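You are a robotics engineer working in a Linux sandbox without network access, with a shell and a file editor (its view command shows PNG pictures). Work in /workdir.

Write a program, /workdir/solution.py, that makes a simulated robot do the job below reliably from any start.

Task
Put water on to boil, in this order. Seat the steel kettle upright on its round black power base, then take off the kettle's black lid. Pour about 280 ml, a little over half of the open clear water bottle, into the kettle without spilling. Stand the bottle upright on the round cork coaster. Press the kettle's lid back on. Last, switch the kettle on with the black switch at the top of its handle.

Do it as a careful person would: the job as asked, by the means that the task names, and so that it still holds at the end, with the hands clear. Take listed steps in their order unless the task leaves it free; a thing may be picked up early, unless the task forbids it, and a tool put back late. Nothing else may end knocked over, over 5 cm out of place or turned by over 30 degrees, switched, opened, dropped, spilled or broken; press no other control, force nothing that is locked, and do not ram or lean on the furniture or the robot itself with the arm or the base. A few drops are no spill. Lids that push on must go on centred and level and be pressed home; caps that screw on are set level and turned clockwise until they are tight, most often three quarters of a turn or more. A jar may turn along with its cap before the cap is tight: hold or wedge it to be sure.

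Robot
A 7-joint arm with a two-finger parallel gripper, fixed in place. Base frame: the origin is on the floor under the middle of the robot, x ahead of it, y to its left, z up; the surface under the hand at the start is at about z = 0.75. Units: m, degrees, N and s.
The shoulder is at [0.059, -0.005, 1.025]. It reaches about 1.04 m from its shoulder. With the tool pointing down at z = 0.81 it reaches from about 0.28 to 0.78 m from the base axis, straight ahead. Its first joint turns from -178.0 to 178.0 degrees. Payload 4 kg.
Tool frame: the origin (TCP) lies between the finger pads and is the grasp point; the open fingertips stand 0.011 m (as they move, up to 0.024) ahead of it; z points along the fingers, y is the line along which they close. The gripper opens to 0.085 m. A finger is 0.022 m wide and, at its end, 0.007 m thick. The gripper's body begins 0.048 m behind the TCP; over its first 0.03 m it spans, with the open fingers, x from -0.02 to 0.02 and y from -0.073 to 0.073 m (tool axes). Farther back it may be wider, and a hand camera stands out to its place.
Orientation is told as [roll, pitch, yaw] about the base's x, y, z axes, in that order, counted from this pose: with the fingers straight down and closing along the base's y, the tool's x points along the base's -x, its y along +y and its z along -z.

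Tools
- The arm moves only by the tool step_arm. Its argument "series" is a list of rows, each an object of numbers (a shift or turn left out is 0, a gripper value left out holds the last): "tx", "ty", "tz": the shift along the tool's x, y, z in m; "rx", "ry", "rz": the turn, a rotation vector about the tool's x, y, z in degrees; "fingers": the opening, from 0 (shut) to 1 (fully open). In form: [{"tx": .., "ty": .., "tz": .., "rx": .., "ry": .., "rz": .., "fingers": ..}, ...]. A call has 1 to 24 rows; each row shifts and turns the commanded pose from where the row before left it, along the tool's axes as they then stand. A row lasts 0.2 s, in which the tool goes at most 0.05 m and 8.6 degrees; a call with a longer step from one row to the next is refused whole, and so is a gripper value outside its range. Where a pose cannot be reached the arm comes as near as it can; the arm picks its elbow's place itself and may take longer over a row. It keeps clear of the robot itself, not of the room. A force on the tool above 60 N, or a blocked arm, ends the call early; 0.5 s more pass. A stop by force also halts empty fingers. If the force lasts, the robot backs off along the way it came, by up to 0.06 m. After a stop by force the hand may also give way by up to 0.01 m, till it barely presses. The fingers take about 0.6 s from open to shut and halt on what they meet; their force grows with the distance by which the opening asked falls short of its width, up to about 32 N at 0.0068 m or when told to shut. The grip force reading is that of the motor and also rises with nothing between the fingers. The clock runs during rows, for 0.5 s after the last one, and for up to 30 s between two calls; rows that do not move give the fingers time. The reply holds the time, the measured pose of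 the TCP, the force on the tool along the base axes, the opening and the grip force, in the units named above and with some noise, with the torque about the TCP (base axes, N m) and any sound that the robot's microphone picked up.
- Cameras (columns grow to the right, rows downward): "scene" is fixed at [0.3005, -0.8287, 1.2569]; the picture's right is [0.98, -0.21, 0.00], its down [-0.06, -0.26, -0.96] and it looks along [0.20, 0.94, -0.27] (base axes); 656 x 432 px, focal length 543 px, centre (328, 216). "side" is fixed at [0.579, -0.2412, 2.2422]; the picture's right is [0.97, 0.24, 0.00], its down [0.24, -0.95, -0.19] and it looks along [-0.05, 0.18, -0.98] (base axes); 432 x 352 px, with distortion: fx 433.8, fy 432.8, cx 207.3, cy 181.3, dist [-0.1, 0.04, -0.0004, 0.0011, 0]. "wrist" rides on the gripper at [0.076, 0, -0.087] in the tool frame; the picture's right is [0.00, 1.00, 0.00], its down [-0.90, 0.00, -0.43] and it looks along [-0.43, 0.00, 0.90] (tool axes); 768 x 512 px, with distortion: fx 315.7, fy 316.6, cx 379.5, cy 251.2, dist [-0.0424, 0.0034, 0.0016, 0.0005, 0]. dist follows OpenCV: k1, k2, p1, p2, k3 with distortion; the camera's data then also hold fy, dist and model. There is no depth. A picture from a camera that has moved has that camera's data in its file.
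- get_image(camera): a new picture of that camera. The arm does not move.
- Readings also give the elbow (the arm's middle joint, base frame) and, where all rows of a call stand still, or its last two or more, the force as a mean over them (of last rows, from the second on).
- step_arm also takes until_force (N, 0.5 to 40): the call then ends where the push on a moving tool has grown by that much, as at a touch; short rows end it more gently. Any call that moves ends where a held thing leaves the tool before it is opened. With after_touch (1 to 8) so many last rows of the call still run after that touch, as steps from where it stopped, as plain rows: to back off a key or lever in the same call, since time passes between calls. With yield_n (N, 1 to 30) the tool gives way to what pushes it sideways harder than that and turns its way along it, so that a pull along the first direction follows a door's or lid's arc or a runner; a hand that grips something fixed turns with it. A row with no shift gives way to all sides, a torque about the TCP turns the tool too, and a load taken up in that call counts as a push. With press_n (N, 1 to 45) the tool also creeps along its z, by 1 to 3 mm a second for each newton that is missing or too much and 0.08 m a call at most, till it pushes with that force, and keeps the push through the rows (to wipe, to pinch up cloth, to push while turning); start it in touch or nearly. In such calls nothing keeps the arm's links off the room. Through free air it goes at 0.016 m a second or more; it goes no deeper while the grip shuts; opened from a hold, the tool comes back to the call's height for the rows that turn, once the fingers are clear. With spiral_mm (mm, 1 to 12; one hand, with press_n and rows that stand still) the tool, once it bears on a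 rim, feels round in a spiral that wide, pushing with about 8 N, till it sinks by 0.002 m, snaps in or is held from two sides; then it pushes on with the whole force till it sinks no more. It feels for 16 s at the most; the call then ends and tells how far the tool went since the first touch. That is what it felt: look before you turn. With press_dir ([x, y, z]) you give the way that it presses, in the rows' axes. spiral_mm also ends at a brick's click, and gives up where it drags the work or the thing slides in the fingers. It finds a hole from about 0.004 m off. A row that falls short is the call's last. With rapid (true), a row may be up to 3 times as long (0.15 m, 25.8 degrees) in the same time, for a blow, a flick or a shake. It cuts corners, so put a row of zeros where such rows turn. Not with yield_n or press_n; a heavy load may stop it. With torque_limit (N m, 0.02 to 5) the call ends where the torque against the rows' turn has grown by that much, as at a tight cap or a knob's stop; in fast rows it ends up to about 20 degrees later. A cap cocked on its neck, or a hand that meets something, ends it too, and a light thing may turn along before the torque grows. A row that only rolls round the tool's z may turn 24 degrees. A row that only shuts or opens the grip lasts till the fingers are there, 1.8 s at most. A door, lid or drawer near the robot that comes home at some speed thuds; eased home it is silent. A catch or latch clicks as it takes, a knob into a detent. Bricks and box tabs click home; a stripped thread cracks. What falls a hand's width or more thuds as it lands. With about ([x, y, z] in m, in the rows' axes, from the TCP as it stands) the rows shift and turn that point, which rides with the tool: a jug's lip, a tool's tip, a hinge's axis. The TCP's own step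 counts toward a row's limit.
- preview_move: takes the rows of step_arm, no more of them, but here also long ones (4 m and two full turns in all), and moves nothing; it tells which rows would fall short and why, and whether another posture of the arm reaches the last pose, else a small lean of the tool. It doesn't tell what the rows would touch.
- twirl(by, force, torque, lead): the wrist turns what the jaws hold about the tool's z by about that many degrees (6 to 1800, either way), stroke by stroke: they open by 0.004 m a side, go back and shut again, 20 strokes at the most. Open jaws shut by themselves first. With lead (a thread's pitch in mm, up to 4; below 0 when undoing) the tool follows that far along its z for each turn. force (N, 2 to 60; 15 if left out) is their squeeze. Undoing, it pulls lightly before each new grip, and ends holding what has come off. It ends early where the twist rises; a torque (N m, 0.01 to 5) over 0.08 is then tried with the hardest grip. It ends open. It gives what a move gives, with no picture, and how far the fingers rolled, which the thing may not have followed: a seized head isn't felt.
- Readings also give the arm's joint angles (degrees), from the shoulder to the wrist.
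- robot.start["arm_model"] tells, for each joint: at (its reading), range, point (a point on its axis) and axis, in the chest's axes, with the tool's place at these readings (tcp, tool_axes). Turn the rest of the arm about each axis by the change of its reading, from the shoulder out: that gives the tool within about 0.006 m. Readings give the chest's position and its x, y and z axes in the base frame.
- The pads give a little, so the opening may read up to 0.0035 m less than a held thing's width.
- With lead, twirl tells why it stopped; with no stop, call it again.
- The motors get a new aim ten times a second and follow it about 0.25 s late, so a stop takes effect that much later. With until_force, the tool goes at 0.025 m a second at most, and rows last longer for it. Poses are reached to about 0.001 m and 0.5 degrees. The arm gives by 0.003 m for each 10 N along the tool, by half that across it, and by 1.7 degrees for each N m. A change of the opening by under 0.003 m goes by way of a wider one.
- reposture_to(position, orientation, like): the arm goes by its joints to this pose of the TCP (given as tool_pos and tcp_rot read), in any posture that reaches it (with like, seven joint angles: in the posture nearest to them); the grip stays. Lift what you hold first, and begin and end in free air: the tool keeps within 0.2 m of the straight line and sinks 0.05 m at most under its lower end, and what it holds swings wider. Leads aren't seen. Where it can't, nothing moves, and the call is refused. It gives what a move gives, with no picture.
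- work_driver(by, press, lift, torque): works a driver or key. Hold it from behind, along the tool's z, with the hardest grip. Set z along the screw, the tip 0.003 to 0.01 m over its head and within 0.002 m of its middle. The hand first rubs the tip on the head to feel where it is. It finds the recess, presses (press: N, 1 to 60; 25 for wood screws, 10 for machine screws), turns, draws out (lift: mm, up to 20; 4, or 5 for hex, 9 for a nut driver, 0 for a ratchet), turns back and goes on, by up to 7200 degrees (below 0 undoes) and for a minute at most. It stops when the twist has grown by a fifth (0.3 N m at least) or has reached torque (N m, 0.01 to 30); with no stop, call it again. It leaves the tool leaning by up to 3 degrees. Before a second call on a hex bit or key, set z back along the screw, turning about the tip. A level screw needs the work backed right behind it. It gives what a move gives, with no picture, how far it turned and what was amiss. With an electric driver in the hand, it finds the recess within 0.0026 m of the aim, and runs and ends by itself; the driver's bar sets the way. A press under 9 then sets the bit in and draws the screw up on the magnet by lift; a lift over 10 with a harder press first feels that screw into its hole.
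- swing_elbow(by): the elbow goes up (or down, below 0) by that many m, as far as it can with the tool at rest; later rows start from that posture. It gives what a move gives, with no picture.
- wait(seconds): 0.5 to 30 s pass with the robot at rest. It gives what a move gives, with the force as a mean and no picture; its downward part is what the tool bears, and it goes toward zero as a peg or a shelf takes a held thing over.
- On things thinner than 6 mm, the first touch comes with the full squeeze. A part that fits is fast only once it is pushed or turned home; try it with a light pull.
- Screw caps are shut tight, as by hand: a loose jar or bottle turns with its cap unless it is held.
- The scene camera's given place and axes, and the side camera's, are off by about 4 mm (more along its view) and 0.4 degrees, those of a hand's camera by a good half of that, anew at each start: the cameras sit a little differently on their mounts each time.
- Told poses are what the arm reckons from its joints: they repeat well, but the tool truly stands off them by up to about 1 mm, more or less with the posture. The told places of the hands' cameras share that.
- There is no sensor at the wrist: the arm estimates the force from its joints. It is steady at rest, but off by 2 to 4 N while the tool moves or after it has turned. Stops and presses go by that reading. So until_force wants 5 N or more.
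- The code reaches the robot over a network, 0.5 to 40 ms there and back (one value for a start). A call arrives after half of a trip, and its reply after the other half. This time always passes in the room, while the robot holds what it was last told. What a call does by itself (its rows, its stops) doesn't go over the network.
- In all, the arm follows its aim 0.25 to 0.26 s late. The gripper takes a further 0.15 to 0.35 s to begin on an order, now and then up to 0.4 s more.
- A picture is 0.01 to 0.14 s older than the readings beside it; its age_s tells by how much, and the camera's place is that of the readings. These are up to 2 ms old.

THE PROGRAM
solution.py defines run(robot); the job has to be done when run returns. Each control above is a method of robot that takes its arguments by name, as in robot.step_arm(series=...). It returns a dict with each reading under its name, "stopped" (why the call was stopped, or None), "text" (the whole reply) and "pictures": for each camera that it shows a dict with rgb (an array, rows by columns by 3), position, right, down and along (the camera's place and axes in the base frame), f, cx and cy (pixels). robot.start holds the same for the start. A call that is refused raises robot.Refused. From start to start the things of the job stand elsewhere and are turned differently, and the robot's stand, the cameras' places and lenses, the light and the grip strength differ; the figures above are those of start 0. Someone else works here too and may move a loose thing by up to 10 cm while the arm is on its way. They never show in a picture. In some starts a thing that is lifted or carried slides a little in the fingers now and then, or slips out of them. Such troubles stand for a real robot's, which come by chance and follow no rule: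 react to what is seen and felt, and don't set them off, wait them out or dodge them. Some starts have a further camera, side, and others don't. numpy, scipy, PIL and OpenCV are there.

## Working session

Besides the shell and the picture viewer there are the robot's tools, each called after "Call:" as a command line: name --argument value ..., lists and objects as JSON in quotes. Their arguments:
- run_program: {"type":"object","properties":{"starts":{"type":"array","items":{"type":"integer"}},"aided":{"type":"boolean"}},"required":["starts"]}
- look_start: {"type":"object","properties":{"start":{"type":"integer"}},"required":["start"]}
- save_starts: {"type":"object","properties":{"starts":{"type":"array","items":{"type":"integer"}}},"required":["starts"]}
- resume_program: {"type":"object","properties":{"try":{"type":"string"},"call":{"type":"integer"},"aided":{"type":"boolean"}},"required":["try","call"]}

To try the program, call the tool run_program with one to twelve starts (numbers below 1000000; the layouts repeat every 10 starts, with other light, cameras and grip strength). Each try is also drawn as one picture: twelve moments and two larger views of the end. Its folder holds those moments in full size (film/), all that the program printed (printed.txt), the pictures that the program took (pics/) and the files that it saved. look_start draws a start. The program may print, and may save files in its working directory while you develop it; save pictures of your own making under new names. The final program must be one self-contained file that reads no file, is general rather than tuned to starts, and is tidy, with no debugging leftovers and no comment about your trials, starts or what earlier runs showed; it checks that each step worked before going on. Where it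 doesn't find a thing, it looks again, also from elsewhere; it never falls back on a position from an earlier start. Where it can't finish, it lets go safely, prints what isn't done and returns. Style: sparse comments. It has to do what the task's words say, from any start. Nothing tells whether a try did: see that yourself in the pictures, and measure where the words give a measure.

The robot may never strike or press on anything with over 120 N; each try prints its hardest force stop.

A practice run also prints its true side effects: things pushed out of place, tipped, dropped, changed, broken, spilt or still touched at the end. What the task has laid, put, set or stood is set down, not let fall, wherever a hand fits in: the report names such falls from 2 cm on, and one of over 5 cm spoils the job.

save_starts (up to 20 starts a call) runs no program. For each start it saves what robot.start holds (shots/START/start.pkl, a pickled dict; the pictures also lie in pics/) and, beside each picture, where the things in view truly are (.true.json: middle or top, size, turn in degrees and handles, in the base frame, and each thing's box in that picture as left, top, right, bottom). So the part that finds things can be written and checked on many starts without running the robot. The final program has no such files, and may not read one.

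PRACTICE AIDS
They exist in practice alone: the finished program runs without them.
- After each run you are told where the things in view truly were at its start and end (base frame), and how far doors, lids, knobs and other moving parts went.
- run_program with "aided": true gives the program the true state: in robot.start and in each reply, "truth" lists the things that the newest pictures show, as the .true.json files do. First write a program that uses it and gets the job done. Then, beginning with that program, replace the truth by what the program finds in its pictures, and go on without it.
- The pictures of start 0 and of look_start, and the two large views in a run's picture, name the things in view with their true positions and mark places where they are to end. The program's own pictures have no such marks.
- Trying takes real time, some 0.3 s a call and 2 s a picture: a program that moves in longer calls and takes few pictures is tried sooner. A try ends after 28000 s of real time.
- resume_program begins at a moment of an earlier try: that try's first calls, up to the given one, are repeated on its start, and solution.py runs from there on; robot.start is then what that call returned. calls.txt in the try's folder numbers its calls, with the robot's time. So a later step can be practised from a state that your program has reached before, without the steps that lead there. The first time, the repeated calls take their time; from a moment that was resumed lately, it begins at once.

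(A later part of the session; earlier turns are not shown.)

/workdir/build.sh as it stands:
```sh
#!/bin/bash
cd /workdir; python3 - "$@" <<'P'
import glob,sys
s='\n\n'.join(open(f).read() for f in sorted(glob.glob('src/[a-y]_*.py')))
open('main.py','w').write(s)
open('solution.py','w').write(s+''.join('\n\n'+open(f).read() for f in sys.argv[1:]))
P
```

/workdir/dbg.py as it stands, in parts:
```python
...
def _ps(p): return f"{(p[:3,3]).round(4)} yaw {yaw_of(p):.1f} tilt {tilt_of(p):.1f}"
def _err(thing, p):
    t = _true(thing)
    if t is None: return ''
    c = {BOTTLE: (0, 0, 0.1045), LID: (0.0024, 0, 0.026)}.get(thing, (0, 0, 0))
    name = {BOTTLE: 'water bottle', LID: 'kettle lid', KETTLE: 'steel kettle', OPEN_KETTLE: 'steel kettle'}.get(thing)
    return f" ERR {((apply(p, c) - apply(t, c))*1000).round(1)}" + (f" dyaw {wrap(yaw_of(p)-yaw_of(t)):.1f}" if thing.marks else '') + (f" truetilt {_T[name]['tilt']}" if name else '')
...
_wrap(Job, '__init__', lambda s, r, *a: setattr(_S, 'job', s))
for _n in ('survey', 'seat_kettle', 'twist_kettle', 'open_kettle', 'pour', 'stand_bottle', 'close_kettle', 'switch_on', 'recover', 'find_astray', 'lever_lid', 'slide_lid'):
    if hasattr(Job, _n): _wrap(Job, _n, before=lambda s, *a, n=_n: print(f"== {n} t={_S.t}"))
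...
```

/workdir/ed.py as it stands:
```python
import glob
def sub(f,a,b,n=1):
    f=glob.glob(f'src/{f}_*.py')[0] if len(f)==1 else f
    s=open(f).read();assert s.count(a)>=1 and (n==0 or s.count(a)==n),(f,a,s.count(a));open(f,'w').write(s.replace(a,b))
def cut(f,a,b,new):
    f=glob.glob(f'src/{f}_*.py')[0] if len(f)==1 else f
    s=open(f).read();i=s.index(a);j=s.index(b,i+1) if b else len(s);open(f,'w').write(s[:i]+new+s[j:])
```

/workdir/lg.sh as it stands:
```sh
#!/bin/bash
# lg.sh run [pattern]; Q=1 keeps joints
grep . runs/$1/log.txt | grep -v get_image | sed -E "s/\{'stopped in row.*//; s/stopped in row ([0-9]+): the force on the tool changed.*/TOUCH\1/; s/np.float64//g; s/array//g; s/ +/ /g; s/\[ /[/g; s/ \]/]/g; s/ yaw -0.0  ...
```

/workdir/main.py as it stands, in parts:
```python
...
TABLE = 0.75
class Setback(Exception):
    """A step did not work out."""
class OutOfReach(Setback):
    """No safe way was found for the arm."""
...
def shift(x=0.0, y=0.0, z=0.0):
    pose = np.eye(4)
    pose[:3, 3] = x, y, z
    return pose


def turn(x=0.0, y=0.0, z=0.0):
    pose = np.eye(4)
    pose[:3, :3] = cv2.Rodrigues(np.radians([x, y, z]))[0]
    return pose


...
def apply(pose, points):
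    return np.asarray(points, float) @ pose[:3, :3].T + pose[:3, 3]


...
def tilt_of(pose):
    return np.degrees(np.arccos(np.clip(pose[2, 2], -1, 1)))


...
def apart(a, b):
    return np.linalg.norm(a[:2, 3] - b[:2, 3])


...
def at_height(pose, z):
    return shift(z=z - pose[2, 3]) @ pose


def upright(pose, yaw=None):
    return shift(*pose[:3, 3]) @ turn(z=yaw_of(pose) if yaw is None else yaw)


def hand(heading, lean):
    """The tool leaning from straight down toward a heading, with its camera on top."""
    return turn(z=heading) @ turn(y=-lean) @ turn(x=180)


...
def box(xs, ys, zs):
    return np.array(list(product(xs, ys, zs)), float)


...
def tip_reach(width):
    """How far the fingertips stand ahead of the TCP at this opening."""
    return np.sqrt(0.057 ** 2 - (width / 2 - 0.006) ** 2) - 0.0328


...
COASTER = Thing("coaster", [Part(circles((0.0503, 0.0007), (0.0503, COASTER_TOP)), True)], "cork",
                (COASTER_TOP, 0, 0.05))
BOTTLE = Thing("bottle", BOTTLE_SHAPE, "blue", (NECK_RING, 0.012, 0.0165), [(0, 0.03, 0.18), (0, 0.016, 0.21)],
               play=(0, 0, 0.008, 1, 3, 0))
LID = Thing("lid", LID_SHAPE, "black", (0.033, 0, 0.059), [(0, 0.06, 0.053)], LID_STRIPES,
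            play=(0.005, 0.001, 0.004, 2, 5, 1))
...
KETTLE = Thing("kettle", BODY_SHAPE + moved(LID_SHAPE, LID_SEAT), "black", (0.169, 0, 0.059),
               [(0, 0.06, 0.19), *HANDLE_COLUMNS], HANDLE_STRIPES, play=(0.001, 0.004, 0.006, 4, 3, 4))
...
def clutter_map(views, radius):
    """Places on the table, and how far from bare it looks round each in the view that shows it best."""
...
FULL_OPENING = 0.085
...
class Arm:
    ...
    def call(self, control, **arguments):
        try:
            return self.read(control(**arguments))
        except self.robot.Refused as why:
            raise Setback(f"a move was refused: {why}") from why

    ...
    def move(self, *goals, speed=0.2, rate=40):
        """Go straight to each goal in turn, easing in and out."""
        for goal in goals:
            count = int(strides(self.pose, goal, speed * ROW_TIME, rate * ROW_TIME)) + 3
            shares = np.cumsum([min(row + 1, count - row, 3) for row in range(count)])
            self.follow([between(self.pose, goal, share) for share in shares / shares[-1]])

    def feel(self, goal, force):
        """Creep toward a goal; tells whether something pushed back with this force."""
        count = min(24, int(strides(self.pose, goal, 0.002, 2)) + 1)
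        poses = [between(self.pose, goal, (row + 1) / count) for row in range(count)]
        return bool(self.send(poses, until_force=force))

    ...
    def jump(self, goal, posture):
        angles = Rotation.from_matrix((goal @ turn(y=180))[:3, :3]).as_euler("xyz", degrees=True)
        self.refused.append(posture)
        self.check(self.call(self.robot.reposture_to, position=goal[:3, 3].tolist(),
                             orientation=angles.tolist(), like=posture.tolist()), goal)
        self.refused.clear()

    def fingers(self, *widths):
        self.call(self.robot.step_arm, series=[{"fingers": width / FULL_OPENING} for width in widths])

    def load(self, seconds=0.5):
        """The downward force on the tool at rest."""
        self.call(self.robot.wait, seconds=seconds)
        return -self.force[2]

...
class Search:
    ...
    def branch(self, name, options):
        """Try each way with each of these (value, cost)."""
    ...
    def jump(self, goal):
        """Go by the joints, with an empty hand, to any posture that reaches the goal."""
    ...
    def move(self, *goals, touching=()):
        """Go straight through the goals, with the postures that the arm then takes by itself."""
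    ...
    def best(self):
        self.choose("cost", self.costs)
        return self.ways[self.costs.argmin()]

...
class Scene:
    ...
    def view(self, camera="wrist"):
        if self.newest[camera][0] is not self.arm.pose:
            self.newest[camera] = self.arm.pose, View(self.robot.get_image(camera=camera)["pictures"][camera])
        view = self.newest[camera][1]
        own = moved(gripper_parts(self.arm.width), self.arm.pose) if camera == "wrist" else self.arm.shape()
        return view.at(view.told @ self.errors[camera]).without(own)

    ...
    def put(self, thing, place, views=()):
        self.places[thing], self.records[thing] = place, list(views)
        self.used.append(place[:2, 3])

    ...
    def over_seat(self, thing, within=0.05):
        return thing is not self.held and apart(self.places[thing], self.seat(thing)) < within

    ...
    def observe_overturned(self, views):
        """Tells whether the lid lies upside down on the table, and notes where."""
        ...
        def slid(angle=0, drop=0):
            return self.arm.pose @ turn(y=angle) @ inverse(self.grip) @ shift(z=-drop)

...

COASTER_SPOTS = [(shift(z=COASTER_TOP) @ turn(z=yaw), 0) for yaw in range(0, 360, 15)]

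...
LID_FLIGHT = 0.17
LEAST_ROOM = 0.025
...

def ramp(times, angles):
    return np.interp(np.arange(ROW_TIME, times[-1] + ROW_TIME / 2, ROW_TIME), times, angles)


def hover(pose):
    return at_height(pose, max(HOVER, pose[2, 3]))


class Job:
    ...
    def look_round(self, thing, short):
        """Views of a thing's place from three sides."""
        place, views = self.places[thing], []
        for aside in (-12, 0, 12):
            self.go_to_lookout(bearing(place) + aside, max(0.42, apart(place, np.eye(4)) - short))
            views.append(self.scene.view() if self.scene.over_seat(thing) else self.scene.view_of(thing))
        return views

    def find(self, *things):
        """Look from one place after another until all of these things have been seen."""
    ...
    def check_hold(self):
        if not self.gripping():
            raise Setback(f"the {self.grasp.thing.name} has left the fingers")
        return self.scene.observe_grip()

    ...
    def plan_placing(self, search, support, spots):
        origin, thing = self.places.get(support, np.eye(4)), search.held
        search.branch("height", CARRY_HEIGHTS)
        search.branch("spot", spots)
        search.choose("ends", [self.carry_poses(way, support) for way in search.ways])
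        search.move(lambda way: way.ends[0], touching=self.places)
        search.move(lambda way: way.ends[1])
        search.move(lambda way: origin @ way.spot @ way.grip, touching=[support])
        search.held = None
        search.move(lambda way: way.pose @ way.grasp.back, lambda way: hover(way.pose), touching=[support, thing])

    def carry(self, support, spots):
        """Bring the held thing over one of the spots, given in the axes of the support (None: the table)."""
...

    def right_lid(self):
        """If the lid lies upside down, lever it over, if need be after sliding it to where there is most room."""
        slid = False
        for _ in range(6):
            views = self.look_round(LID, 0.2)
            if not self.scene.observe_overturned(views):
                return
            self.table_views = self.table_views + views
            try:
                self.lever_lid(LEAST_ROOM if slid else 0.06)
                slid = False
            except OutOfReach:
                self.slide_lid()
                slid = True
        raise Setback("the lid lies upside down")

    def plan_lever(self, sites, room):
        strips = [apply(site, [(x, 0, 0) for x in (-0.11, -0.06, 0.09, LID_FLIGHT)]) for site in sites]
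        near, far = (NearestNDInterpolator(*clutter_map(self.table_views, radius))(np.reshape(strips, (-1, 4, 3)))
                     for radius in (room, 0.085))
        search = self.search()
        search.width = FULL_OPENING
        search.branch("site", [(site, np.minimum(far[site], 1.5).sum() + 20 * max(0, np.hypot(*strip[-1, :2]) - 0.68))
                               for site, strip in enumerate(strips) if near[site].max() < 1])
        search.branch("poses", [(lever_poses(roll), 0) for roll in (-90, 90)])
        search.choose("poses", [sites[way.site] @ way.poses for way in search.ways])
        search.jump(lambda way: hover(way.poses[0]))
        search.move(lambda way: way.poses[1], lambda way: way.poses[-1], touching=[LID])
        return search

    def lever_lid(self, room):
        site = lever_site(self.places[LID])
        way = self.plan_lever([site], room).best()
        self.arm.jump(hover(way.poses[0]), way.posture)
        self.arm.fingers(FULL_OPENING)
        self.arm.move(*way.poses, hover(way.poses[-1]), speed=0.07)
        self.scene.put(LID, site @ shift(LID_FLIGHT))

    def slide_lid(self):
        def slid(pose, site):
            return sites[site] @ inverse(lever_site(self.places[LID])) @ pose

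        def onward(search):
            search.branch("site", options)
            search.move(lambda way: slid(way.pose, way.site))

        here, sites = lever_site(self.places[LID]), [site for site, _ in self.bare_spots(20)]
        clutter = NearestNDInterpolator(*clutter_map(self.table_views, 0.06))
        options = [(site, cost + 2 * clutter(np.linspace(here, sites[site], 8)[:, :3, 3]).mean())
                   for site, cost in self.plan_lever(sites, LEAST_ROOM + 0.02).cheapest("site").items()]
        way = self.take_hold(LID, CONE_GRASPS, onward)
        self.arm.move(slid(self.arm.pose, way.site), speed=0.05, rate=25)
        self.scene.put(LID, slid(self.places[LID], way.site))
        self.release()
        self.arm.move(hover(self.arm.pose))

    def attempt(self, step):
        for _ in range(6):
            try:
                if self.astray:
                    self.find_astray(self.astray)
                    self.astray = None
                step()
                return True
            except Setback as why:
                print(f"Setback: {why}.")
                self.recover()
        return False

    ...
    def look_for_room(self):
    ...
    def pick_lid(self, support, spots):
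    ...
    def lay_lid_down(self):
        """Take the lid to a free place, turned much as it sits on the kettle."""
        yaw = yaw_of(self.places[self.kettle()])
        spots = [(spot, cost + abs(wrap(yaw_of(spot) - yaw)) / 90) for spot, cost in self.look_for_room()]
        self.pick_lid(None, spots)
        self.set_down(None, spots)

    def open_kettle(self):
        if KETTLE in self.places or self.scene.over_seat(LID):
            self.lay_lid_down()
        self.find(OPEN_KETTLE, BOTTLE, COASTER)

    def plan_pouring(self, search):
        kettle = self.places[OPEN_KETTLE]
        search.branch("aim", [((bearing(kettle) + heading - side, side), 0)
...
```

```bash
cd /workdir && ./lg.sh 047_start157 '^laid|grip lid|plan.*height|^closed|!!' | cut -c1-125 | sed -n 9,48p
```

```text
 grip lid [1v .98/126 1v .98/126] slid [-.3 .8 1.6] rot [. -. -.1] tilt .4 ERR [-1.9 1.3 -1.5] dyaw .4 tt 0
 grip lid [1v .96/138 1v .96/138] slid [-.6 .8 2.] rot [-. .3 -.3] tilt .5 ERR [-1. 1.4 -1.9] dyaw .2 tt 0
 plan cost 1.14 of 132 cpu .1 {grasp: -0/22, height: .865, spot: [.576 .112 .75] yaw -60.0}
 grip lid [1v .99/105 1v .99/105] slid [-.5 .7 1.8] rot [-.1 . -.2] tilt .3 ERR [-1.7 1.9 -1.] dyaw .8 tt 0
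 grip lid [1v .97/162 1v .97/162] slid [-1.1 .8 1.7] rot [-.4 .5 -.3] tilt .7 ERR [-1.3 1.2 -1.5] dyaw -.0 tt 1
 grip lid [1v .96/161 1v .96/161] slid [-1.1 .8 1.6] rot [-.5 .7 -.3] tilt .3 ERR [-.9 .5 -.9] dyaw .0 tt 0
 plan cost -10.14 of 1230 cpu 1.6 {grasp: -0/24, , height: .865, spot: [.492 .252 .75] yaw -30.0}
 grip lid [1v .96/168 1v .96/168] slid [.4 -1.6 1.6] rot [. . -.] tilt .1 ERR [-1.2 1.1 -1.3] dyaw 2.8 tt 0
 grip lid [1v .97/169 1v .97/169] slid [.4 -1.7 1.8] rot [.1 .4 -.1] tilt .5 ERR [-1.1 1.3 -1.7] dyaw 2.8 tt 0
 plan cost 1.49 of 110 cpu .2 {grasp: -0/24, height: .865, spot: [.492 .252 .75] yaw -30.0}
 grip lid [1v .96/169 1v .96/169] slid [.4 -1.3 2.] rot [-.2 .6 -.] tilt .4 ERR [-1.4 1.1 -1.9] dyaw 2.8 tt 1
 grip lid [1v .94/165 1v .94/165] slid [.6 -1.6 2.5] rot [.2 .6 -.] tilt .6 ERR [-1.3 .6 -2.1] dyaw 3.2 tt 0
 grip lid [1v .96/170 1v .96/170] slid [.4 -1.6 2.6] rot [.2 .5 -.] tilt .4 ERR [-2.1 1.5 -2.3] dyaw 2.8 tt 1
laid
 plan cost -10.28 of 935 cpu 1.4 {grasp: 180/24, , height: .865, spot: [.576 .084 .75] yaw -60.0}
 grip lid [1v .89/105 1v .89/105] slid [.3 -1.4 1.8] rot [-. -. -.3] tilt .3 ERR [-1.7 .7 -1.5] dyaw 2.9 tt 0
 grip lid [1v .97/113 1v .97/113] slid [.3 -1.4 2.2] rot [.4 . -.3] tilt .4 ERR [-1.3 1.4 -1.7] dyaw 2.9 tt 0
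 plan cost 1.07 of 100 cpu .1 {grasp: 180/24, height: .865, spot: [.576 .084 .75] yaw -60.0}
 grip lid [1v .98/123 1v .99/123] slid [-1.1 -.7 3.7] rot [1.1 2.7 -.8] tilt 2.8 ERR [-2. .9 -3.8] dyaw 2.1 tt 1
 grip lid [1v .96/107 1v .96/106] slid [-.8 -.7 3.9] rot [.9 2.3 -.8] tilt 2.5 ERR [-1.6 1.9 -3.2] dyaw 2.5 tt 0
 grip lid [1v .98/122 1v .99/122] slid [-1.4 -.6 4.] rot [1.7 2.6 -1.] tilt 1.1 ERR [-.8 .9 -3.5] dyaw 1.9 tt 2
laid
 plan cost -10.21 of 1029 cpu 1.4 {grasp: -0/24, , height: .865, spot: [.66 .252 .75] yaw -30.0}
 grip lid [1v .96/171 1v .97/172] slid [-.1 -1.3 2.1] rot [-. -. -.3] tilt .3 ERR [-1.7 1.8 -1.5] dyaw 2.9 tt 0
 grip lid [1v .96/169 1v .96/169] slid [. -1.3 2.3] rot [-. .3 -.3] tilt .5 ERR [-1.5 1.7 -1.5] dyaw 2.9 tt 0
 plan cost 1.43 of 107 cpu .1 {grasp: -0/24, height: .865, spot: [.66 .252 .75] yaw -30.0}
 grip lid [1v .96/171 1v .96/171] slid [-.3 -1.5 2.4] rot [. .2 -.3] tilt .2 ERR [-1.7 .9 -1.3] dyaw 2.5 tt 1
 grip lid [1v .90/159 1v .90/159] slid [-.1 -1.6 2.1] rot [.1 .8 -.2] tilt .7 ERR [-1.9 1.5 -2.1] dyaw 3.2 tt 1
 grip lid [1v .96/169 1v .96/169] slid [.1 -1.6 1.9] rot [. .4 -.2] tilt .7 ERR [-2.1 1.8 -1.2] dyaw 3.1 tt 1
laid
 plan cost -10.28 of 1367 cpu 1.7 {grasp: 180/24, , height: .865, spot: [.576 .084 .75] yaw -60.0}
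 grip lid [1v .90/105 1v .90/105] slid [-.1 -1.7 1.8] rot [-. -. -.3] tilt .4 ERR [-2. 1.5 -1.4] dyaw 2.4 tt 0
 grip lid [1v .98/124 1v .97/123] slid [-1.3 -1. 3.7] rot [1.1 2.6 -.9] tilt 2.9 ERR [-1.5 1.4 -3.3] dyaw 1.8 tt 0
 plan cost 1.13 of 114 cpu .2 {grasp: 180/24, height: .865, spot: [.576 .084 .75] yaw -60.0}
 grip lid [1v .98/125 1v .98/126] slid [-1.7 -.9 4.2] rot [1.5 2.8 -1.] tilt .6 ERR [-1.5 1.3 -3.3] dyaw 1.7 tt 3
 grip lid [1v .97/106 1v .97/106] slid [-1.6 -.7 3.7] rot [1.2 2.3 -1.] tilt .5 ERR [-1.6 1.6 -3.7] dyaw 1.9 tt 3
 grip lid [1v .96/119 1v .96/119] slid [-1.6 -.6 3.8] rot [1.7 2.5 -1.2] tilt .5 ERR [-1.6 1.1 -3.] dyaw 1.8 tt 3
laid
 plan cost .87 of 70 cpu .1 {grasp: -0/22, , height: .865, spot: [. . .136]}
 grip lid [1v .96/159 1v .97/160] slid [-.2 .8 2.] rot [. . .3] tilt .3 ERR [-1.3 1.2 -1.3] dyaw .2 tt 0
```

```bash
cd /workdir && ./build.sh dbg.py x1.py
```

```text
(no output)
```

Call:
run_program --starts '[150,151,156,153]' --aided true

```text
start 150: the program ran to its end; ended at 561 s after 342 calls; force stops 0; side effects: kettle/cap was dropped, not set down; picture: runs/048_start150/film.png
truly, at the start (base frame, m): steel kettle middle [0.661, 0.225, 0.839], turned 20.0 degrees; kettle base top [0.557, 0.003, 0.763], turned -155.0 degrees; water bottle middle [0.695, -0.211, 0.854], turned -24.0 degrees; coaster top [0.39, -0.017, 0.756], turned 99.0 degrees; kettle switch middle [0.723, 0.248, 0.93], turned to 0.0 degrees (shut 0.0, open 14.0); mug middle [0.515, -0.35, 0.797], turned -125.0 degrees; bottle cap middle [0.59, -0.21, 0.757], turned -90.0 degrees
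truly, at the end (base frame, m): steel kettle middle [0.576, -0.017, 0.852], turned -45.0 degrees; kettle base top [0.557, 0.003, 0.763], turned -155.0 degrees; water bottle middle [0.695, -0.211, 0.854], turned -24.0 degrees; coaster top [0.39, -0.017, 0.756], turned 99.0 degrees; kettle switch middle [0.623, -0.063, 0.943], turned to -0.0 degrees (shut 0.0, open 14.0)
truly, parts that move: kettle switch turns from 0 (shut) to 14 (open) degrees: 0 at the start, 0 to 0 on the way, -0 at the end; right wardrobe door turns from 0 (shut) to 86 (open) degrees: 0 at the start, 0 to 0 on the way, 0 at the end
h was found.
closed False
END t 560.6 calls 342 switch -0.0

start 151: the program ran to its end; ended at 216 s after 144 calls; force stops 0; side effects: kettle/cap was dropped, not set down; picture: runs/048_start151/film.png
truly, at the start (base frame, m): steel kettle middle [0.557, 0.095, 0.839], turned 148.0 degrees; kettle base top [0.833, 0.102, 0.763], turned 167.0 degrees; water bottle middle [0.689, -0.306, 0.854], turned -54.0 degrees; coaster top [0.296, 0.047, 0.756], turned -152.0 degrees; kettle switch middle [0.501, 0.13, 0.93], turned to 0.0 degrees (shut 0.0, open 14.0); kettle lid middle [0.578, 0.081, 0.912], turned 148.0 degrees; coaster middle [0.296, 0.047, 0.753], turned -152.0 degrees
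truly, at the end (base frame, m): steel kettle middle [0.81, 0.11, 0.852], turned 165.0 degrees; water bottle middle [0.689, -0.306, 0.854], turned -54.0 degrees; coaster top [0.296, 0.047, 0.756], turned -152.0 degrees; kettle switch middle [0.746, 0.127, 0.943], turned to -0.0 degrees (shut 0.0, open 14.0)
truly, parts that move: kettle switch turns from 0 (shut) to 14 (open) degrees: 0 at the start, 0 to 0 on the way, -0 at the end
n reach was found.
FAILED
END t 215.9 calls 143 switch -0.0

start 156: the program ran to its end; ended at 443 s after 279 calls; force stops 0; side effects: kettle/cap was dropped, not set down; picture: runs/048_start156/film.png
truly, at the start (base frame, m): steel kettle middle [0.51, 0.177, 0.839], turned 90.0 degrees; kettle base top [0.654, 0.196, 0.763], turned 150.0 degrees; water bottle middle [0.569, -0.049, 0.854], turned 132.0 degrees; coaster top [0.375, 0.012, 0.756], turned -156.0 degrees; kettle switch middle [0.51, 0.243, 0.93], turned to 0.0 degrees (shut 0.0, open 14.0)
truly, at the end (base frame, m): steel kettle middle [0.628, 0.201, 0.852], turned 165.0 degrees; kettle base top [0.654, 0.196, 0.763], turned 150.0 degrees; water bottle middle [0.569, -0.049, 0.854], turned 132.0 degrees; coaster top [0.375, 0.012, 0.756], turned -156.0 degrees; kettle switch middle [0.564, 0.218, 0.943], turned to -0.0 degrees (shut 0.0, open 14.0); kettle lid middle [0.517, 0.257, 0.795], turned -29.0 degrees
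truly, parts that move: kettle switch turns from 0 (shut) to 14 (open) degrees: 0 at the start, 0 to 0 on the way, -0 at the end; right wardrobe door turns from 0 (shut) to 86 (open) degrees: 0 at the start, 0 to 0 on the way, 0 at the end
n reach was found.
FAILED
END t 442.7 calls 279 switch -0.0

start 153: the program ran to its end; ended at 324 s after 221 calls; force stops 0; side effects: kettle/cap was dropped, not set down; picture: runs/048_start153/film.png
truly, at the start (base frame, m): steel kettle middle [0.56, 0.127, 0.839], turned 90.0 degrees; kettle base top [0.714, 0.091, 0.763], turned 166.0 degrees; water bottle middle [0.645, -0.14, 0.854], turned -72.0 degrees; coaster top [0.442, -0.242, 0.756], turned -70.0 degrees; kettle switch middle [0.56, 0.193, 0.93], turned to 0.0 degrees (shut 0.0, open 14.0); kettle lid middle [0.56, 0.102, 0.912], turned 90.0 degrees
truly, at the end (base frame, m): steel kettle middle [0.689, 0.096, 0.852], turned 165.0 degrees; kettle base top [0.714, 0.091, 0.763], turned 166.0 degrees; water bottle middle [0.645, -0.14, 0.854], turned -72.0 degrees; coaster top [0.442, -0.242, 0.756], turned -70.0 degrees; kettle switch middle [0.625, 0.113, 0.943], turned to -0.0 degrees (shut 0.0, open 14.0)
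truly, parts that move: kettle switch turns from 0 (shut) to 14 (open) degrees: 0 at the start, 0 to 0 on the way, -0 at the end; cutlery drawer slides from 0 (shut) to 310 (open) mm: 0 at the start, 0 to 0 on the way, 0 at the end
n reach was found.
FAILED
END t 324.0 calls 220 switch -0.0
```

```bash
cd /workdir && for s in 150 151 156 153; do echo "--- $s"; W=110 ./lg.sh 048_start$s '^DROP|^FOUND|^Setb|^FAIL|^closed|_lid|Error'; done
```

```text
--- 150
DROP [.448, .049, .773] 172
Setback: the lid has left the fingers.
== lever_lid t=148.0
== slide_lid t=148.0
Setback: the arm fell short.
== lever_lid t=191.2
FOUND [.6447 .18 .75] yaw 23.6 ERR [-.1 . .] dyaw 1.6 tt 0
DROP [.49, .119, .776] 0
Setback: the lid has left the fingers.
FOUND [.4906 .1148 .75] yaw 108.5 ERR [-.2 -1.9 .] dyaw 3.5 tt 0
DROP [.278, .439, .773] 172
Setback: the lid has left the fingers.
== lever_lid t=329.3
== slide_lid t=329.3
== lever_lid t=368.2
== lever_lid t=401.1
== slide_lid t=401.1
== lever_lid t=435.3
FOUND [.3749 .4517 .75] yaw 147.4 ERR [-.1 . .] dyaw -1.6 tt 0
DROP [.578, .116, .776] 0
Setback: the lid has left the fingers.
FOUND [.5792 .1143 .75] yaw 128.8 ERR [-.3 .2 .] dyaw 2.8 tt 0
Setback: no safe way within reach was found.
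Setback: no safe way within reach was found.
Setback: no safe way within reach was found.
Setback: no safe way within reach was found.
Setback: no safe way within reach was found.
Setback: no safe way within reach was found.
closed False
--- 151
DROP [.721, -.093, .776] 0
Setback: the lid has left the fingers.
FOUND [.7248 -.0943 .75] yaw 133.1 ERR [2.2 .5 .] dyaw 1.1 tt 0
DROP [.705, .186, .776] 0
Setback: the lid has left the fingers.
Setback: a move was refused: it found no way there; nothing moved.
FOUND [.709 .1865 .75] yaw 177.4 ERR [1.6 .7 .] dyaw -.6 tt 0
Setback: no safe way within reach was found.
Setback: no safe way within reach was found.
Setback: no safe way within reach was found.
Setback: no safe way within reach was found.
Setback: no safe way within reach was found.
Setback: no safe way within reach was found.
FAILED
--- 156
DROP [.564, .318, .774] 167
Setback: the lid has left the fingers.
== lever_lid t=135.0
== slide_lid t=135.0
Setback: the arm stopped: stopped in row 13: the held thing left the tool; the commanded pose is now the measu
== lever_lid t=174.5
== slide_lid t=174.5
== lever_lid t=212.1
FOUND [.4156 .1259 .75] yaw -5.7 ERR [.9 -1.4 .] dyaw -.7 tt 0
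DROP [.513, .372, .787] 19
Setback: the lid has left the fingers.
FOUND [.5138 .3717 .75] yaw 131.6 ERR [-.8 1.5 -11.] dyaw 119.6 tt 19
DROP [.513, .049, .776] 0
Setback: the lid has left the fingers.
FOUND [.516 .0475 .75] yaw 169.0 ERR [.7 -1.1 .] dyaw 1.0 tt 0
DROP [.517, .257, .795] 50
Setback: the lid has left the fingers.
== lever_lid t=404.6
== slide_lid t=404.6
Setback: no safe way within reach was found.
== lever_lid t=411.9
== slide_lid t=411.9
Setback: no safe way within reach was found.
== lever_lid t=420.1
== slide_lid t=420.1
Setback: no safe way within reach was found.
== lever_lid t=428.8
== slide_lid t=428.8
Setback: no safe way within reach was found.
== lever_lid t=438.1
== slide_lid t=438.1
Setback: no safe way within reach was found.
FAILED
--- 153
DROP [.612, .013, .776] 0
Setback: the lid has left the fingers.
FOUND [.6134 .0118 .75] yaw 156.0 ERR [-.8 -.3 .] dyaw 1.0 tt 0
DROP [.493, .12, .776] 0
Setback: the lid has left the fingers.
FOUND [.4934 .117 .75] yaw 103.4 ERR [-.2 -.7 .] dyaw .4 tt 0
DROP [.474, -.029, .776] 0
Setback: the lid has left the fingers.
Setback: a move was refused: it found no way there; nothing moved.
FOUND [.4719 -.0292 .75] yaw -4.3 ERR [.3 -.4 .] dyaw 1.7 tt 0
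DROP [.805, .169, .773] 173
Setback: the lid has left the fingers.
== lever_lid t=285.3
== slide_lid t=285.3
Setback: no safe way within reach was found.
== lever_lid t=293.4
== slide_lid t=293.4
Setback: no safe way within reach was found.
== lever_lid t=301.8
== slide_lid t=301.8
Setback: no safe way within reach was found.
== lever_lid t=310.7
== slide_lid t=310.7
Setback: no safe way within reach was found.
== lever_lid t=319.7
== slide_lid t=319.7
Setback: no safe way within reach was found.
FAILED
```

```bash
cd /workdir && python3 - <<'P'
from ed import *
cut('g','    def right_lid(self):','    def plan_lever(self','''    def right_lid(self):
        """If the lid lies upside down, lever it over, if need be after moving it to where there is most room."""
        done = None
        for _ in range(7):
            views = self.look_round(LID, 0.2)
            if not self.scene.observe_overturned(views):
                return
            self.table_views = self.table_views + views
            room = LEAST_ROOM if done == self.slide_lid else 0.06
            done = first_within_reach(lambda: self.lever_lid(room), self.slide_lid, self.nudge_lid)
        raise Setback("the lid lies upside down")

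    def clutter(self, points, radius):
        return NearestNDInterpolator(*clutter_map(self.table_views, radius))(points)

''')
sub('g','''        strips = [apply(site, [(x, 0, 0) for x in (-0.11, -0.06, 0.09, LID_FLIGHT)]) for site in sites]
        near, far = (NearestNDInterpolator(*clutter_map(self.table_views, radius))(np.reshape(strips, (-1, 4, 3)))
                     for radius in (room, 0.085))
''','''        strips = along(sites, (-0.11, -0.06, 0.09, LID_FLIGHT))
        near, far = self.clutter(strips, room), self.clutter(strips, 0.085)
        costs = np.minimum(far, 1.5).sum(1) + remoteness(strips[:, -1])
''')
sub('g','''        search.branch("site", [(site, np.minimum(far[site], 1.5).sum() + 20 * max(0, np.hypot(*strip[-1, :2]) - 0.68))
                               for site, strip in enumerate(strips) if near[site].max() < 1])
''','''        search.branch("site", [(site, cost) for site, cost in enumerate(costs) if near[site].max() < 1])
''')
sub('g','''        clutter = NearestNDInterpolator(*clutter_map(self.table_views, 0.06))
        options = [(site, cost + 2 * clutter(np.linspace(here, sites[site], 8)[:, :3, 3]).mean())
''','''        tracks = self.clutter(np.linspace(here[:3, 3], along(sites, (0,))[:, 0], 8), 0.06).mean(0)
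        options = [(site, cost + 2 * tracks[site])
''')
sub('g','''    def attempt(self, step):
        for _ in range(6):''','''    def nudge_lid(self):
        """With the shut fingers, push a lid that the hand cannot get at toward the open table."""
        if self.grasp or KETTLE in self.places or self.scene.over_seat(LID):
            raise OutOfReach("the lid could not be brought within reach")
        sites = [at_height(upright(self.places[LID], yaw), TABLE) for yaw in range(0, 360, 10)]
        tracks = along(sites, (0, 0.025, 0.05, 0.08))
        gaps = np.array([np.linalg.norm((tracks - apply(place, (x, 0, 0)))[..., :2], axis=2) - radius - LID.ring[2]
                         for thing, place in self.places.items() if thing is not LID
                         for x, radius, _ in thing.columns or [(0, thing.ring[2], 0)]])
        free = (gaps > np.minimum(gaps[..., :1], 0.01) - 0.001).all((0, 2))
        costs = (np.minimum(self.clutter(tracks, 0.05), 2).sum(1) + remoteness(tracks[:, -1])
                 + 60 * np.maximum(0, 0.05 - gaps[..., -1].min(0)))
        search = self.search()
        search.width = 0
        search.branch("site", [(site, cost) for site, cost, good in zip(sites, costs, free) if good])
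        search.branch("touch", LID_TOUCHES)
        search.jump(lambda way: hover(way.site @ shift(-0.025) @ way.touch))
        search.move(*(lambda way, x=x: way.site @ shift(x) @ way.touch for x in (-0.025, 0.08)), touching=[LID])
        way = search.best()
        start = way.site @ shift(-0.025) @ way.touch
        self.arm.jump(hover(start), way.posture)
        self.arm.fingers(0)
        self.arm.move(shift(z=0.08) @ start)
        self.astray = LID
        if not self.arm.feel(start, 8):
            self.arm.feel(way.site @ shift(0.08) @ way.touch, 8)
            self.scene.put(LID, way.site @ shift(0.08))
        self.arm.move(hover(self.arm.pose), speed=0.1)
        self.arm.fingers(FULL_OPENING)

    def attempt(self, step):
        for _ in range(8):''')
sub('g','''def ramp(times''','''def along(sites, distances):
    """For each site, the points that lie so far ahead of it."""
    return np.reshape([apply(site, box(distances, (0,), (0,))) for site in sites], (-1, len(distances), 3))


def remoteness(points):
    return 20 * np.maximum(0, np.abs(np.linalg.norm(points[:, :2], axis=1) - 0.52) - 0.16)


def first_within_reach(*actions):
    """Do the first of these for which the arm finds a way, and tell which it was."""
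    for action in actions:
        with suppress(OutOfReach):
            action()
            return action
    raise OutOfReach("no safe way within reach was found")


def ramp(times''')
sub('g','''COASTER_SPOTS =''','''# Poses in which the shut fingertips touch the edge of a lid on the table, to push it along x.
LID_TOUCHES = [(shift(-0.068, 0, 0.012) @ hand(heading, lean) @ shift(z=-tip_reach(0)), lean / 50)
               for heading in (-90, -45, 0, 45, 90) for lean in (5, 22, 40)]

COASTER_SPOTS =''')
sub('g','''            self.lay_lid_down()
            raise
''','''            first_within_reach(self.lay_lid_down, self.nudge_lid)
            raise
''')
sub('g','''        if KETTLE in self.places or self.scene.over_seat(LID):
            self.lay_lid_down()
        self.find(OPEN''','''        if KETTLE in self.places or self.scene.over_seat(LID):
            self.lay_lid_down()
        if min(apart(self.places[LID], self.places[thing]) for thing in (BOTTLE, COASTER)) < 0.105:
            first_within_reach(self.lay_lid_down, self.nudge_lid)
            raise Setback("the lid lay in the bottle's way")
        self.find(OPEN''')
sub('dbg.py',"'lever_lid', 'slide_lid')","'lever_lid', 'slide_lid', 'nudge_lid')")
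P
cat > x1.py <<'P'
def _run(robot):
    job = Job(robot); arm, sc = job.arm, job.scene
    rng = np.random.default_rng(int(robot.start['pictures']['wrist']['f'] * 1000))
    for step in (job.survey, job.seat_kettle): job.attempt(step)
    for k in range(4):
        done = []
        def step():
            if done: return print('FOUND', _ps(sc.places[LID]), _err(LID, sc.places[LID]))
            spots = job.look_for_room()
            try: job.pick_lid(None, spots)
            except OutOfReach:
                job.nudge_lid(); raise
            arm.move(at_height(arm.pose, 1.02))
            job.carry(None, spots)
            done.append(1)
            lean = 180 - tilt_of(arm.pose)
            with suppress(Setback): arm.move(arm.pose @ turn(y=rng.uniform(55, 70) * (1 if (arm.pose[:2, 0] @ arm.pose[:2, 3] > 0) else -1)), rate=35)
            a = rng.uniform(0, 6.28); d = arm.pose[:3, :3].T @ np.array([np.cos(a), np.sin(a), 0]) * .03
            row = dict(tx=d[0], ty=d[1], tz=d[2], fingers=.6)
            arm.call(robot.step_arm, series=[row] * 2)
            arm.load(2); sc.view(); print('DROP', _T['kettle lid']['centre'], _T['kettle lid']['tilt'])
            job.check_hold()
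        if not job.attempt(step): return print('FAILED')
    print('closed', job.attempt(job.close_kettle))
_N = 60
P
./build.sh dbg.py x1.py; python3 -c "import main"; W=170 ./lg.sh 048_start150 | grep -B8 'fell short' | cut -c1-170; W=200 ./lg.sh 048_start156 | grep -B3 'held thing left the tool; the' | cut -c1-170 | head -8
```

```text
 #91 t160.0 step4 p[.4516 .0526 .8736] F[.7 -1.5 -.8] w0.0852/0 T[.448 .049 .773]/-176/172 
 #92 t161.9 step7 p[.451 .0485 .8061] F[1.8 -1.7 .2] w0.0852/0 T[.448 .049 .773]/-176/172 
 #93 t164.4 step6 p[.4513 .0488 .8087] F[2.1 -2.5 8.] w0.0801/21 T[.448 .048 .773]/-175/173 
 #94 t169.8 step24 p[.4905 .2677 .8103] F[.4 -5.4 7.5] w0.0789/16 T[.489 .27 .774]/96/173 
 #95 t170.7 step2 p[.4927 .2772 .81] F[1.2 -5.1 7.9] w0.0789/16 T[.492 .28 .774]/93/173 
 #96 t173.7 step6 p[.4923 .2779 .8122] F[1.8 -.9 -.8] w0.0836/0 T[.492 .28 .773]/93/172 
 #97 t176.1 step9 p[.498 .2775 .8965] F[2.5 -2.1 .4] w0.0836/0 T[.492 .28 .773]/93/172 
 #98 t178.1 step7 p[.4953 .2756 1.0085] F[. -2.3 -2.7] w0.0836/0 T[.492 .28 .773]/93/172 
Setback: the arm fell short.
 #86 t145.9 step4 p[.5513 .3014 .8714] F[-1.5 .2 -2.] w0.0853/0 T[.564 .318 .774]/3/167 
 #87 t147.8 step7 p[.5589 .3129 .8051] F[.2 -.2 -.8] w0.0853/0 T[.564 .318 .774]/3/167 
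 #88 t150.4 step6 p[.5592 .3136 .81] F[-3.6 .2 7.8] w0.0780/13 T[.566 .319 .774]/3/167 
 #89 t153.3 step18 p[.4696 .2887 .8078] F[-.1 .3 -.2] w0.0848/0 T[.485 .302 .774]/43/171 stopped in row 13: the held thing left the tool; the commanded pose is now the me
Setback: the arm stopped: stopped in row 13: the held thing left the tool; the commanded pose is now the measured one.
```

```bash
cd /workdir && python3 - <<'P'
from ed import *
sub('g','''            search.move(lambda way: slid(way.pose, way.site))
''','''            search.move(lambda way: slid(way.pose, way.site))
            self.plan_leaving(search, [LID])
''')
sub('g','''        search.held = None
        search.move(lambda way: way.pose @ way.grasp.back, lambda way: hover(way.pose), touching=[support, thing])
''','''        self.plan_leaving(search, [support, thing])

    @staticmethod
    def plan_leaving(search, touching):
        search.held = None
        search.move(lambda way: way.pose @ way.grasp.back, lambda way: hover(way.pose), touching=touching)
''')
P
./build.sh dbg.py x1.py
```

```text
(no output)
```

Call:
run_program --starts '[150,151,156,153]' --aided true

```text
start 150: the program ran to its end; ended at 523 s after 322 calls; force stops 0; side effects: kettle/cap was dropped, not set down; picture: runs/049_start150/film.png
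truly, at the start (base frame, m): steel kettle middle [0.661, 0.225, 0.839], turned 20.0 degrees; kettle base top [0.557, 0.003, 0.763], turned -155.0 degrees; water bottle middle [0.695, -0.211, 0.854], turned -24.0 degrees; coaster top [0.39, -0.017, 0.756], turned 99.0 degrees; kettle switch middle [0.723, 0.248, 0.93], turned to 0.0 degrees (shut 0.0, open 14.0); mug middle [0.515, -0.35, 0.797], turned -125.0 degrees; bottle cap middle [0.59, -0.21, 0.757], turned -90.0 degrees
truly, at the end (base frame, m): steel kettle middle [0.575, -0.016, 0.852], turned -45.0 degrees; water bottle middle [0.695, -0.211, 0.854], turned -24.0 degrees; coaster top [0.39, -0.017, 0.756], turned 99.0 degrees; kettle switch middle [0.622, -0.062, 0.943], turned to -0.0 degrees (shut 0.0, open 14.0); kettle lid middle [0.557, 0.002, 0.925], turned -45.0 degrees; kettle base middle [0.557, 0.003, 0.761], turned -78.0 degrees; coaster middle [0.39, -0.017, 0.753], turned 99.0 degrees; bottle cap middle [0.59, -0.21, 0.757], turned -90.0 degrees; kettle cord middle [0.775, -0.094, 0.772]; mug middle [0.515, -0.35, 0.797], turned -125.0 degrees
truly, parts that move: kettle switch turns from 0 (shut) to 14 (open) degrees: 0 at the start, 0 to 0 on the way, -0 at the end; right wardrobe door turns from 0 (shut) to 86 (open) degrees: 0 at the start, 0 to 0 on the way, 0 at the end
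.9 truetilt 0
closed True
END t 523.0 calls 322 switch -0.0

start 151: the program ran to its end; ended at 238 s after 155 calls; force stops 0; side effects: kettle/cap was dropped, not set down; picture: runs/049_start151/film.png
truly, at the start (base frame, m): steel kettle middle [0.557, 0.095, 0.839], turned 148.0 degrees; kettle base top [0.833, 0.102, 0.763], turned 167.0 degrees; water bottle middle [0.689, -0.306, 0.854], turned -54.0 degrees; coaster top [0.296, 0.047, 0.756], turned -152.0 degrees; kettle switch middle [0.501, 0.13, 0.93], turned to 0.0 degrees (shut 0.0, open 14.0); kettle lid middle [0.578, 0.081, 0.912], turned 148.0 degrees; coaster middle [0.296, 0.047, 0.753], turned -152.0 degrees
truly, at the end (base frame, m): steel kettle middle [0.81, 0.11, 0.852], turned 165.0 degrees; water bottle middle [0.689, -0.306, 0.854], turned -54.0 degrees; coaster top [0.296, 0.047, 0.756], turned -152.0 degrees; kettle switch middle [0.746, 0.127, 0.943], turned to -0.0 degrees (shut 0.0, open 14.0); kettle lid middle [0.676, 0.212, 0.776], turned 171.0 degrees; coaster middle [0.296, 0.047, 0.753], turned -152.0 degrees; white tray middle [0.726, 0.429, 0.758], turned -88.0 degrees; face cloth middle [0.724, 0.442, 0.764], its own corners [[0.589, 0.396, 0.773], [0.591, 0.487, 0.773], [0.853, 0.486, 0.77], [0.85, 0.394, 0.767]], 36% lying open; kettle base middle [0.833, 0.102, 0.761], turned -116.0 degrees
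truly, parts that move: kettle switch turns from 0 (shut) to 14 (open) degrees: 0 at the start, 0 to 0 on the way, -0 at the end
n reach was found.
FAILED
END t 238.4 calls 155 switch -0.0

start 156: the program ran to its end; ended at 213 s after 139 calls; force stops 0; side effects: kettle/cap was dropped, not set down; picture: runs/049_start156/film.png
truly, at the start (base frame, m): steel kettle middle [0.51, 0.177, 0.839], turned 90.0 degrees; kettle base top [0.654, 0.196, 0.763], turned 150.0 degrees; water bottle middle [0.569, -0.049, 0.854], turned 132.0 degrees; coaster top [0.375, 0.012, 0.756], turned -156.0 degrees; kettle switch middle [0.51, 0.243, 0.93], turned to 0.0 degrees (shut 0.0, open 14.0)
truly, at the end (base frame, m): steel kettle middle [0.628, 0.201, 0.852], turned 165.0 degrees; kettle base top [0.654, 0.196, 0.763], turned 150.0 degrees; water bottle middle [0.569, -0.049, 0.854], turned 132.0 degrees; coaster top [0.375, 0.012, 0.756], turned -156.0 degrees; kettle switch middle [0.564, 0.218, 0.943], turned to -0.0 degrees (shut 0.0, open 14.0); coaster middle [0.375, 0.012, 0.753], turned -156.0 degrees; kettle lid middle [0.586, 0.286, 0.773], turned 30.0 degrees
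truly, parts that move: kettle switch turns from 0 (shut) to 14 (open) degrees: 0 at the start, 0 to 0 on the way, -0 at the end
n reach was found.
FAILED
END t 213.2 calls 139 switch -0.0

start 153: the program ran to its end; ended at 455 s after 293 calls; force stops 0; side effects: kettle/cap was dropped, not set down; picture: runs/049_start153/film.png
truly, at the start (base frame, m): steel kettle middle [0.56, 0.127, 0.839], turned 90.0 degrees; kettle base top [0.714, 0.091, 0.763], turned 166.0 degrees; water bottle middle [0.645, -0.14, 0.854], turned -72.0 degrees; coaster top [0.442, -0.242, 0.756], turned -70.0 degrees; kettle switch middle [0.56, 0.193, 0.93], turned to 0.0 degrees (shut 0.0, open 14.0); kettle lid middle [0.56, 0.102, 0.912], turned 90.0 degrees
truly, at the end (base frame, m): steel kettle middle [0.688, 0.096, 0.852], turned 165.0 degrees; water bottle middle [0.645, -0.14, 0.854], turned -72.0 degrees; coaster top [0.442, -0.242, 0.756], turned -70.0 degrees; kettle switch middle [0.624, 0.114, 0.943], turned to -0.0 degrees (shut 0.0, open 14.0); kettle lid middle [0.712, 0.09, 0.925], turned 165.0 degrees; kettle base middle [0.714, 0.091, 0.761], turned -117.0 degrees; kettle cord middle [0.841, -0.086, 0.769]; white tray middle [0.726, 0.379, 0.758], turned -88.0 degrees; face cloth middle [0.724, 0.392, 0.764], its own corners [[0.589, 0.346, 0.773], [0.591, 0.437, 0.773], [0.853, 0.436, 0.77], [0.85, 0.344, 0.767]], 36% lying open; white curtain middle [0.999, 0.036, 1.351], its own corners [[0.984, 0.387, 0.752], [1.069, -0.349, 0.751], [1.021, -0.263, 1.964], [0.979, 0.349, 1.965]], 5% lying open
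truly, parts that move: kettle switch turns from 0 (shut) to 14 (open) degrees: 0 at the start, 0 to 0 on the way, -0 at the end; cutlery drawer slides from 0 (shut) to 310 (open) mm: 0 at the start, 0 to 0 on the way, 0 at the end
.5 truetilt 0
closed True
END t 454.5 calls 290 switch -0.0
```

```bash
cd /workdir && for s in 150 151 156 153; do echo "--- $s"; W=110 ./lg.sh 049_start$s '^DROP|^FOUND|^Setb|^FAIL|^closed|_lid|Error' | grep -v 'has left'; done
```

```text
--- 150
DROP [.464, .179, .776] 0
FOUND [.464 .1793 .75] yaw -44.7 ERR [1.7 -1.4 .] dyaw 1.3 tt 0
DROP [.525, .128, .773] 172
== lever_lid t=199.3
== slide_lid t=199.3
== lever_lid t=236.8
== slide_lid t=236.8
== lever_lid t=276.0
FOUND [.3772 .4603 .75] yaw 37.4 ERR [1.1 -.2 .] dyaw .4 tt 0
DROP [.689, .258, .776] 0
FOUND [.6871 .2566 .75] yaw 44.4 ERR [-.2 .3 .] dyaw -3.6 tt 0
DROP [.471, .408, .773] 172
== lever_lid t=411.6
== slide_lid t=411.6
== lever_lid t=447.4
FOUND [.6255 .1516 .75] yaw -90.9 ERR [.4 .2 .] dyaw -.9 tt 0
closed
--- 151
DROP [.71, -.093, .776] 0
FOUND [.7141 -.0935 .75] yaw 150.5 ERR [2. .7 .] dyaw 1.5 tt 0
DROP [.654, .08, .776] 0
FOUND [.6575 .0781 .75] yaw 144.5 ERR [1.5 -.5 .] dyaw 1.5 tt 0
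DROP [.676, .212, .776] 0
Setback: no safe way within reach was found.
Setback: no safe way within reach was found.
Setback: no safe way within reach was found.
Setback: no safe way within reach was found.
Setback: no safe way within reach was found.
Setback: no safe way within reach was found.
Setback: no safe way within reach was found.
FAILED
--- 156
DROP [.447, .296, .776] 0
FOUND [.4502 .2957 .75] yaw -179.6 ERR [.8 -.3 .] dyaw -1.6 tt 0
Setback: the arm stopped: stopped in row 10: the held thing left the tool; the commanded pose is now the measu
DROP [.586, .286, .773] 172
Setback: no safe way within reach was found.
Setback: no safe way within reach was found.
Setback: no safe way within reach was found.
Setback: no safe way within reach was found.
Setback: no safe way within reach was found.
Setback: no safe way within reach was found.
FAILED
--- 153
DROP [.565, .015, .776] 0
FOUND [.5648 .0162 .75] yaw -100.5 ERR [-.6 -1.2 .] dyaw -2.5 tt 0
DROP [.481, -.125, .773] 172
== lever_lid t=183.6
== slide_lid t=183.6
== lever_lid t=226.1
== slide_lid t=226.1
Setback: a move was refused: it found no way there; nothing moved.
== lever_lid t=265.2
FOUND [.506 .24 .75] yaw 90.3 ERR [-.1 -.6 .] dyaw .3 tt 0
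DROP [.512, -.06, .776] 0
Setback: a move was refused: it found no way there; nothing moved.
Setback: a move was refused: it found no way there; nothing moved.
FOUND [.5101 -.0622 .75] yaw 61.2 ERR [-.7 -.1 .] dyaw -1.8 tt 0
DROP [.566, .182, .776] 0
FOUND [.5668 .1791 .75] yaw 146.5 ERR [-1.2 -1.6 .] dyaw .5 tt 0
closed
```

```bash
cd /workdir && Q=1 W=170 ./lg.sh 049_start151 | awk '/^DROP/{n++} n>=3' | head -24; echo; Q=1 W=170 ./lg.sh 049_start156 | awk '/^DROP/{n++} n>=2' | head -20; echo;  W=150 ./lg.sh 049_start150 | awk '/== slide_lid/{n++} n>=1' | grep -E 'overturned|plan.*site|==|step(1[0-9]|2[0-9]) ' | head -14
```

```text
DROP [.676, .212, .776] 0
Setback: the lid has left the fingers.
== recover t=223.9
 #146 t226.5 step6 p[.611 .1928 1.0207] F[3.1 1. .] w0.0500/0 q[88 97 99 134 13 -46 -107] T[.676 .212 .776]/171/0 
 #147 t228.7 step8 p[.541 .193 1.0207] F[3.7 2.2 -1.9] w0.0500/0 q[98 97 100 144 16 -46 -107] T[.676 .212 .776]/171/0 
 #148 t230.2 step5 p[.5413 .1934 1.0697] F[2.3 1. -1.6] w0.0500/0 q[98 87 106 143 22 -46 -101] T[.676 .212 .776]/171/0 
== find_astray t=230.2
Setback: no safe way within reach was found.
== recover t=230.2
 #149 t231.4 step3 p[.5413 .1933 1.0696] F[3.3 1.5 -1.5] w0.0500/0 q[98 88 106 143 22 -46 -101] T[.676 .212 .776]/171/0 
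== find_astray t=231.4
Setback: no safe way within reach was found.
== recover t=231.4
 #150 t232.6 step3 p[.5412 .1936 1.0708] F[2.9 .1 -2.4] w0.0500/0 q[98 87 106 143 22 -46 -101] T[.676 .212 .776]/171/0 
== find_astray t=232.6
Setback: no safe way within reach was found.
== recover t=232.6
 #151 t233.8 step3 p[.5412 .1936 1.0707] F[3.1 .4 -2.6] w0.0500/0 q[98 87 106 143 22 -46 -101] T[.676 .212 .776]/171/0 
== find_astray t=233.8
Setback: no safe way within reach was found.
== recover t=233.8
 #152 t234.9 step3 p[.5412 .1935 1.0708] F[2.6 .9 -2.2] w0.0500/0 q[98 87 106 143 22 -46 -101] T[.676 .212 .776]/171/0 
== find_astray t=234.9
Setback: no safe way within reach was found.

DROP [.586, .286, .773] 172
Setback: the lid has left the fingers.
== recover t=198.7
 #131 t201.5 step6 p[.3372 .2625 1.0209] F[. -1.4 .1] w0.0505/0 q[127 44 43 142 84 58 -175] T[.586 .286 .773]/30/172 
 #132 t203.7 step8 p[.2672 .2631 1.0261] F[. -.9 -.5] w0.0505/0 q[139 42 38 139 67 65 -165] T[.586 .286 .773]/30/172 
 #133 t206.3 step5 p[.2674 .2622 1.0702] F[-.4 -1.9 1.] w0.0505/0 q[160 49 74 138 60 46 -142] T[.586 .286 .773]/30/172 
== find_astray t=206.3
Setback: no safe way within reach was found.
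== recover t=206.3
 #134 t207.4 step3 p[.2675 .2621 1.0701] F[-.5 -1.1 1.] w0.0505/0 q[160 50 74 138 60 46 -142] T[.586 .286 .773]/30/172 
== find_astray t=207.4
Setback: no safe way within reach was found.
== recover t=207.4
 #135 t208.6 step3 p[.2675 .2621 1.0701] F[-.3 -.5 .5] w0.0505/0 q[160 50 74 138 60 46 -142] T[.586 .286 .773]/30/172 
== find_astray t=208.6
Setback: no safe way within reach was found.
== recover t=208.6
 #136 t209.7 step3 p[.2675 .2621 1.0701] F[.1 -.9 .2] w0.0505/0 q[160 50 74 138 60 46 -142] T[.586 .286 .773]/30/172 
== find_astray t=209.7
Setback: no safe way within reach was found.

== slide_lid t=199.3
 plan cost 11.36 of 392 cpu .5 {grasp: 60/135, , site: 47}
 #129 t220.9 step20 p[.6858 .194 .8108] F[-3.6 -1.9 6.8] w0.0780/12 T[.687 .196 .773]/154/172 
 overturned [3v .72/116 3v .89/165 3v .74/118 3v .74/139 3v .77/144 3v .54/99 3v .80/157 3v .58/106 3v .67/128] [.6896 .1977 .75] yaw 151.8 tilt 5.7 E
== lever_lid t=236.8
== slide_lid t=236.8
 plan cost 2.18 of 859 cpu 1.4 {grasp: 0/155, , site: 63}
 #147 t258.3 step24 p[.4811 .2537 .8104] F[2.6 -.1 7.2] w0.0775/11 T[.479 .249 .773]/-91/173 
 #148 t261.2 step12 p[.3792 .2831 .8105] F[3.3 1. 7.1] w0.0775/11 T[.382 .278 .773]/-36/172 
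 overturned [3v .82/165 3v .99/200 3v .88/176 3v .84/168 3v .89/181 3v .72/150 3v .84/173 3v .74/156 3v .71/148 3v .71/150] [.3813 .2784 .75] yaw -36.
== lever_lid t=276.0
 plan cost 3.03 of 18 cpu .0 {site: 0, }
 #160 t286.0 step18 p[.3815 .2165 .8508] F[.9 . 1.7] w0.0840/0 T[.381 .278 .773]/-36/172 
 #170 t302.3 step15 p[.3789 .3942 1.0706] F[2.3 .5 .3] w0.0840/0 T[.378 .462 .776]/37/0 
```

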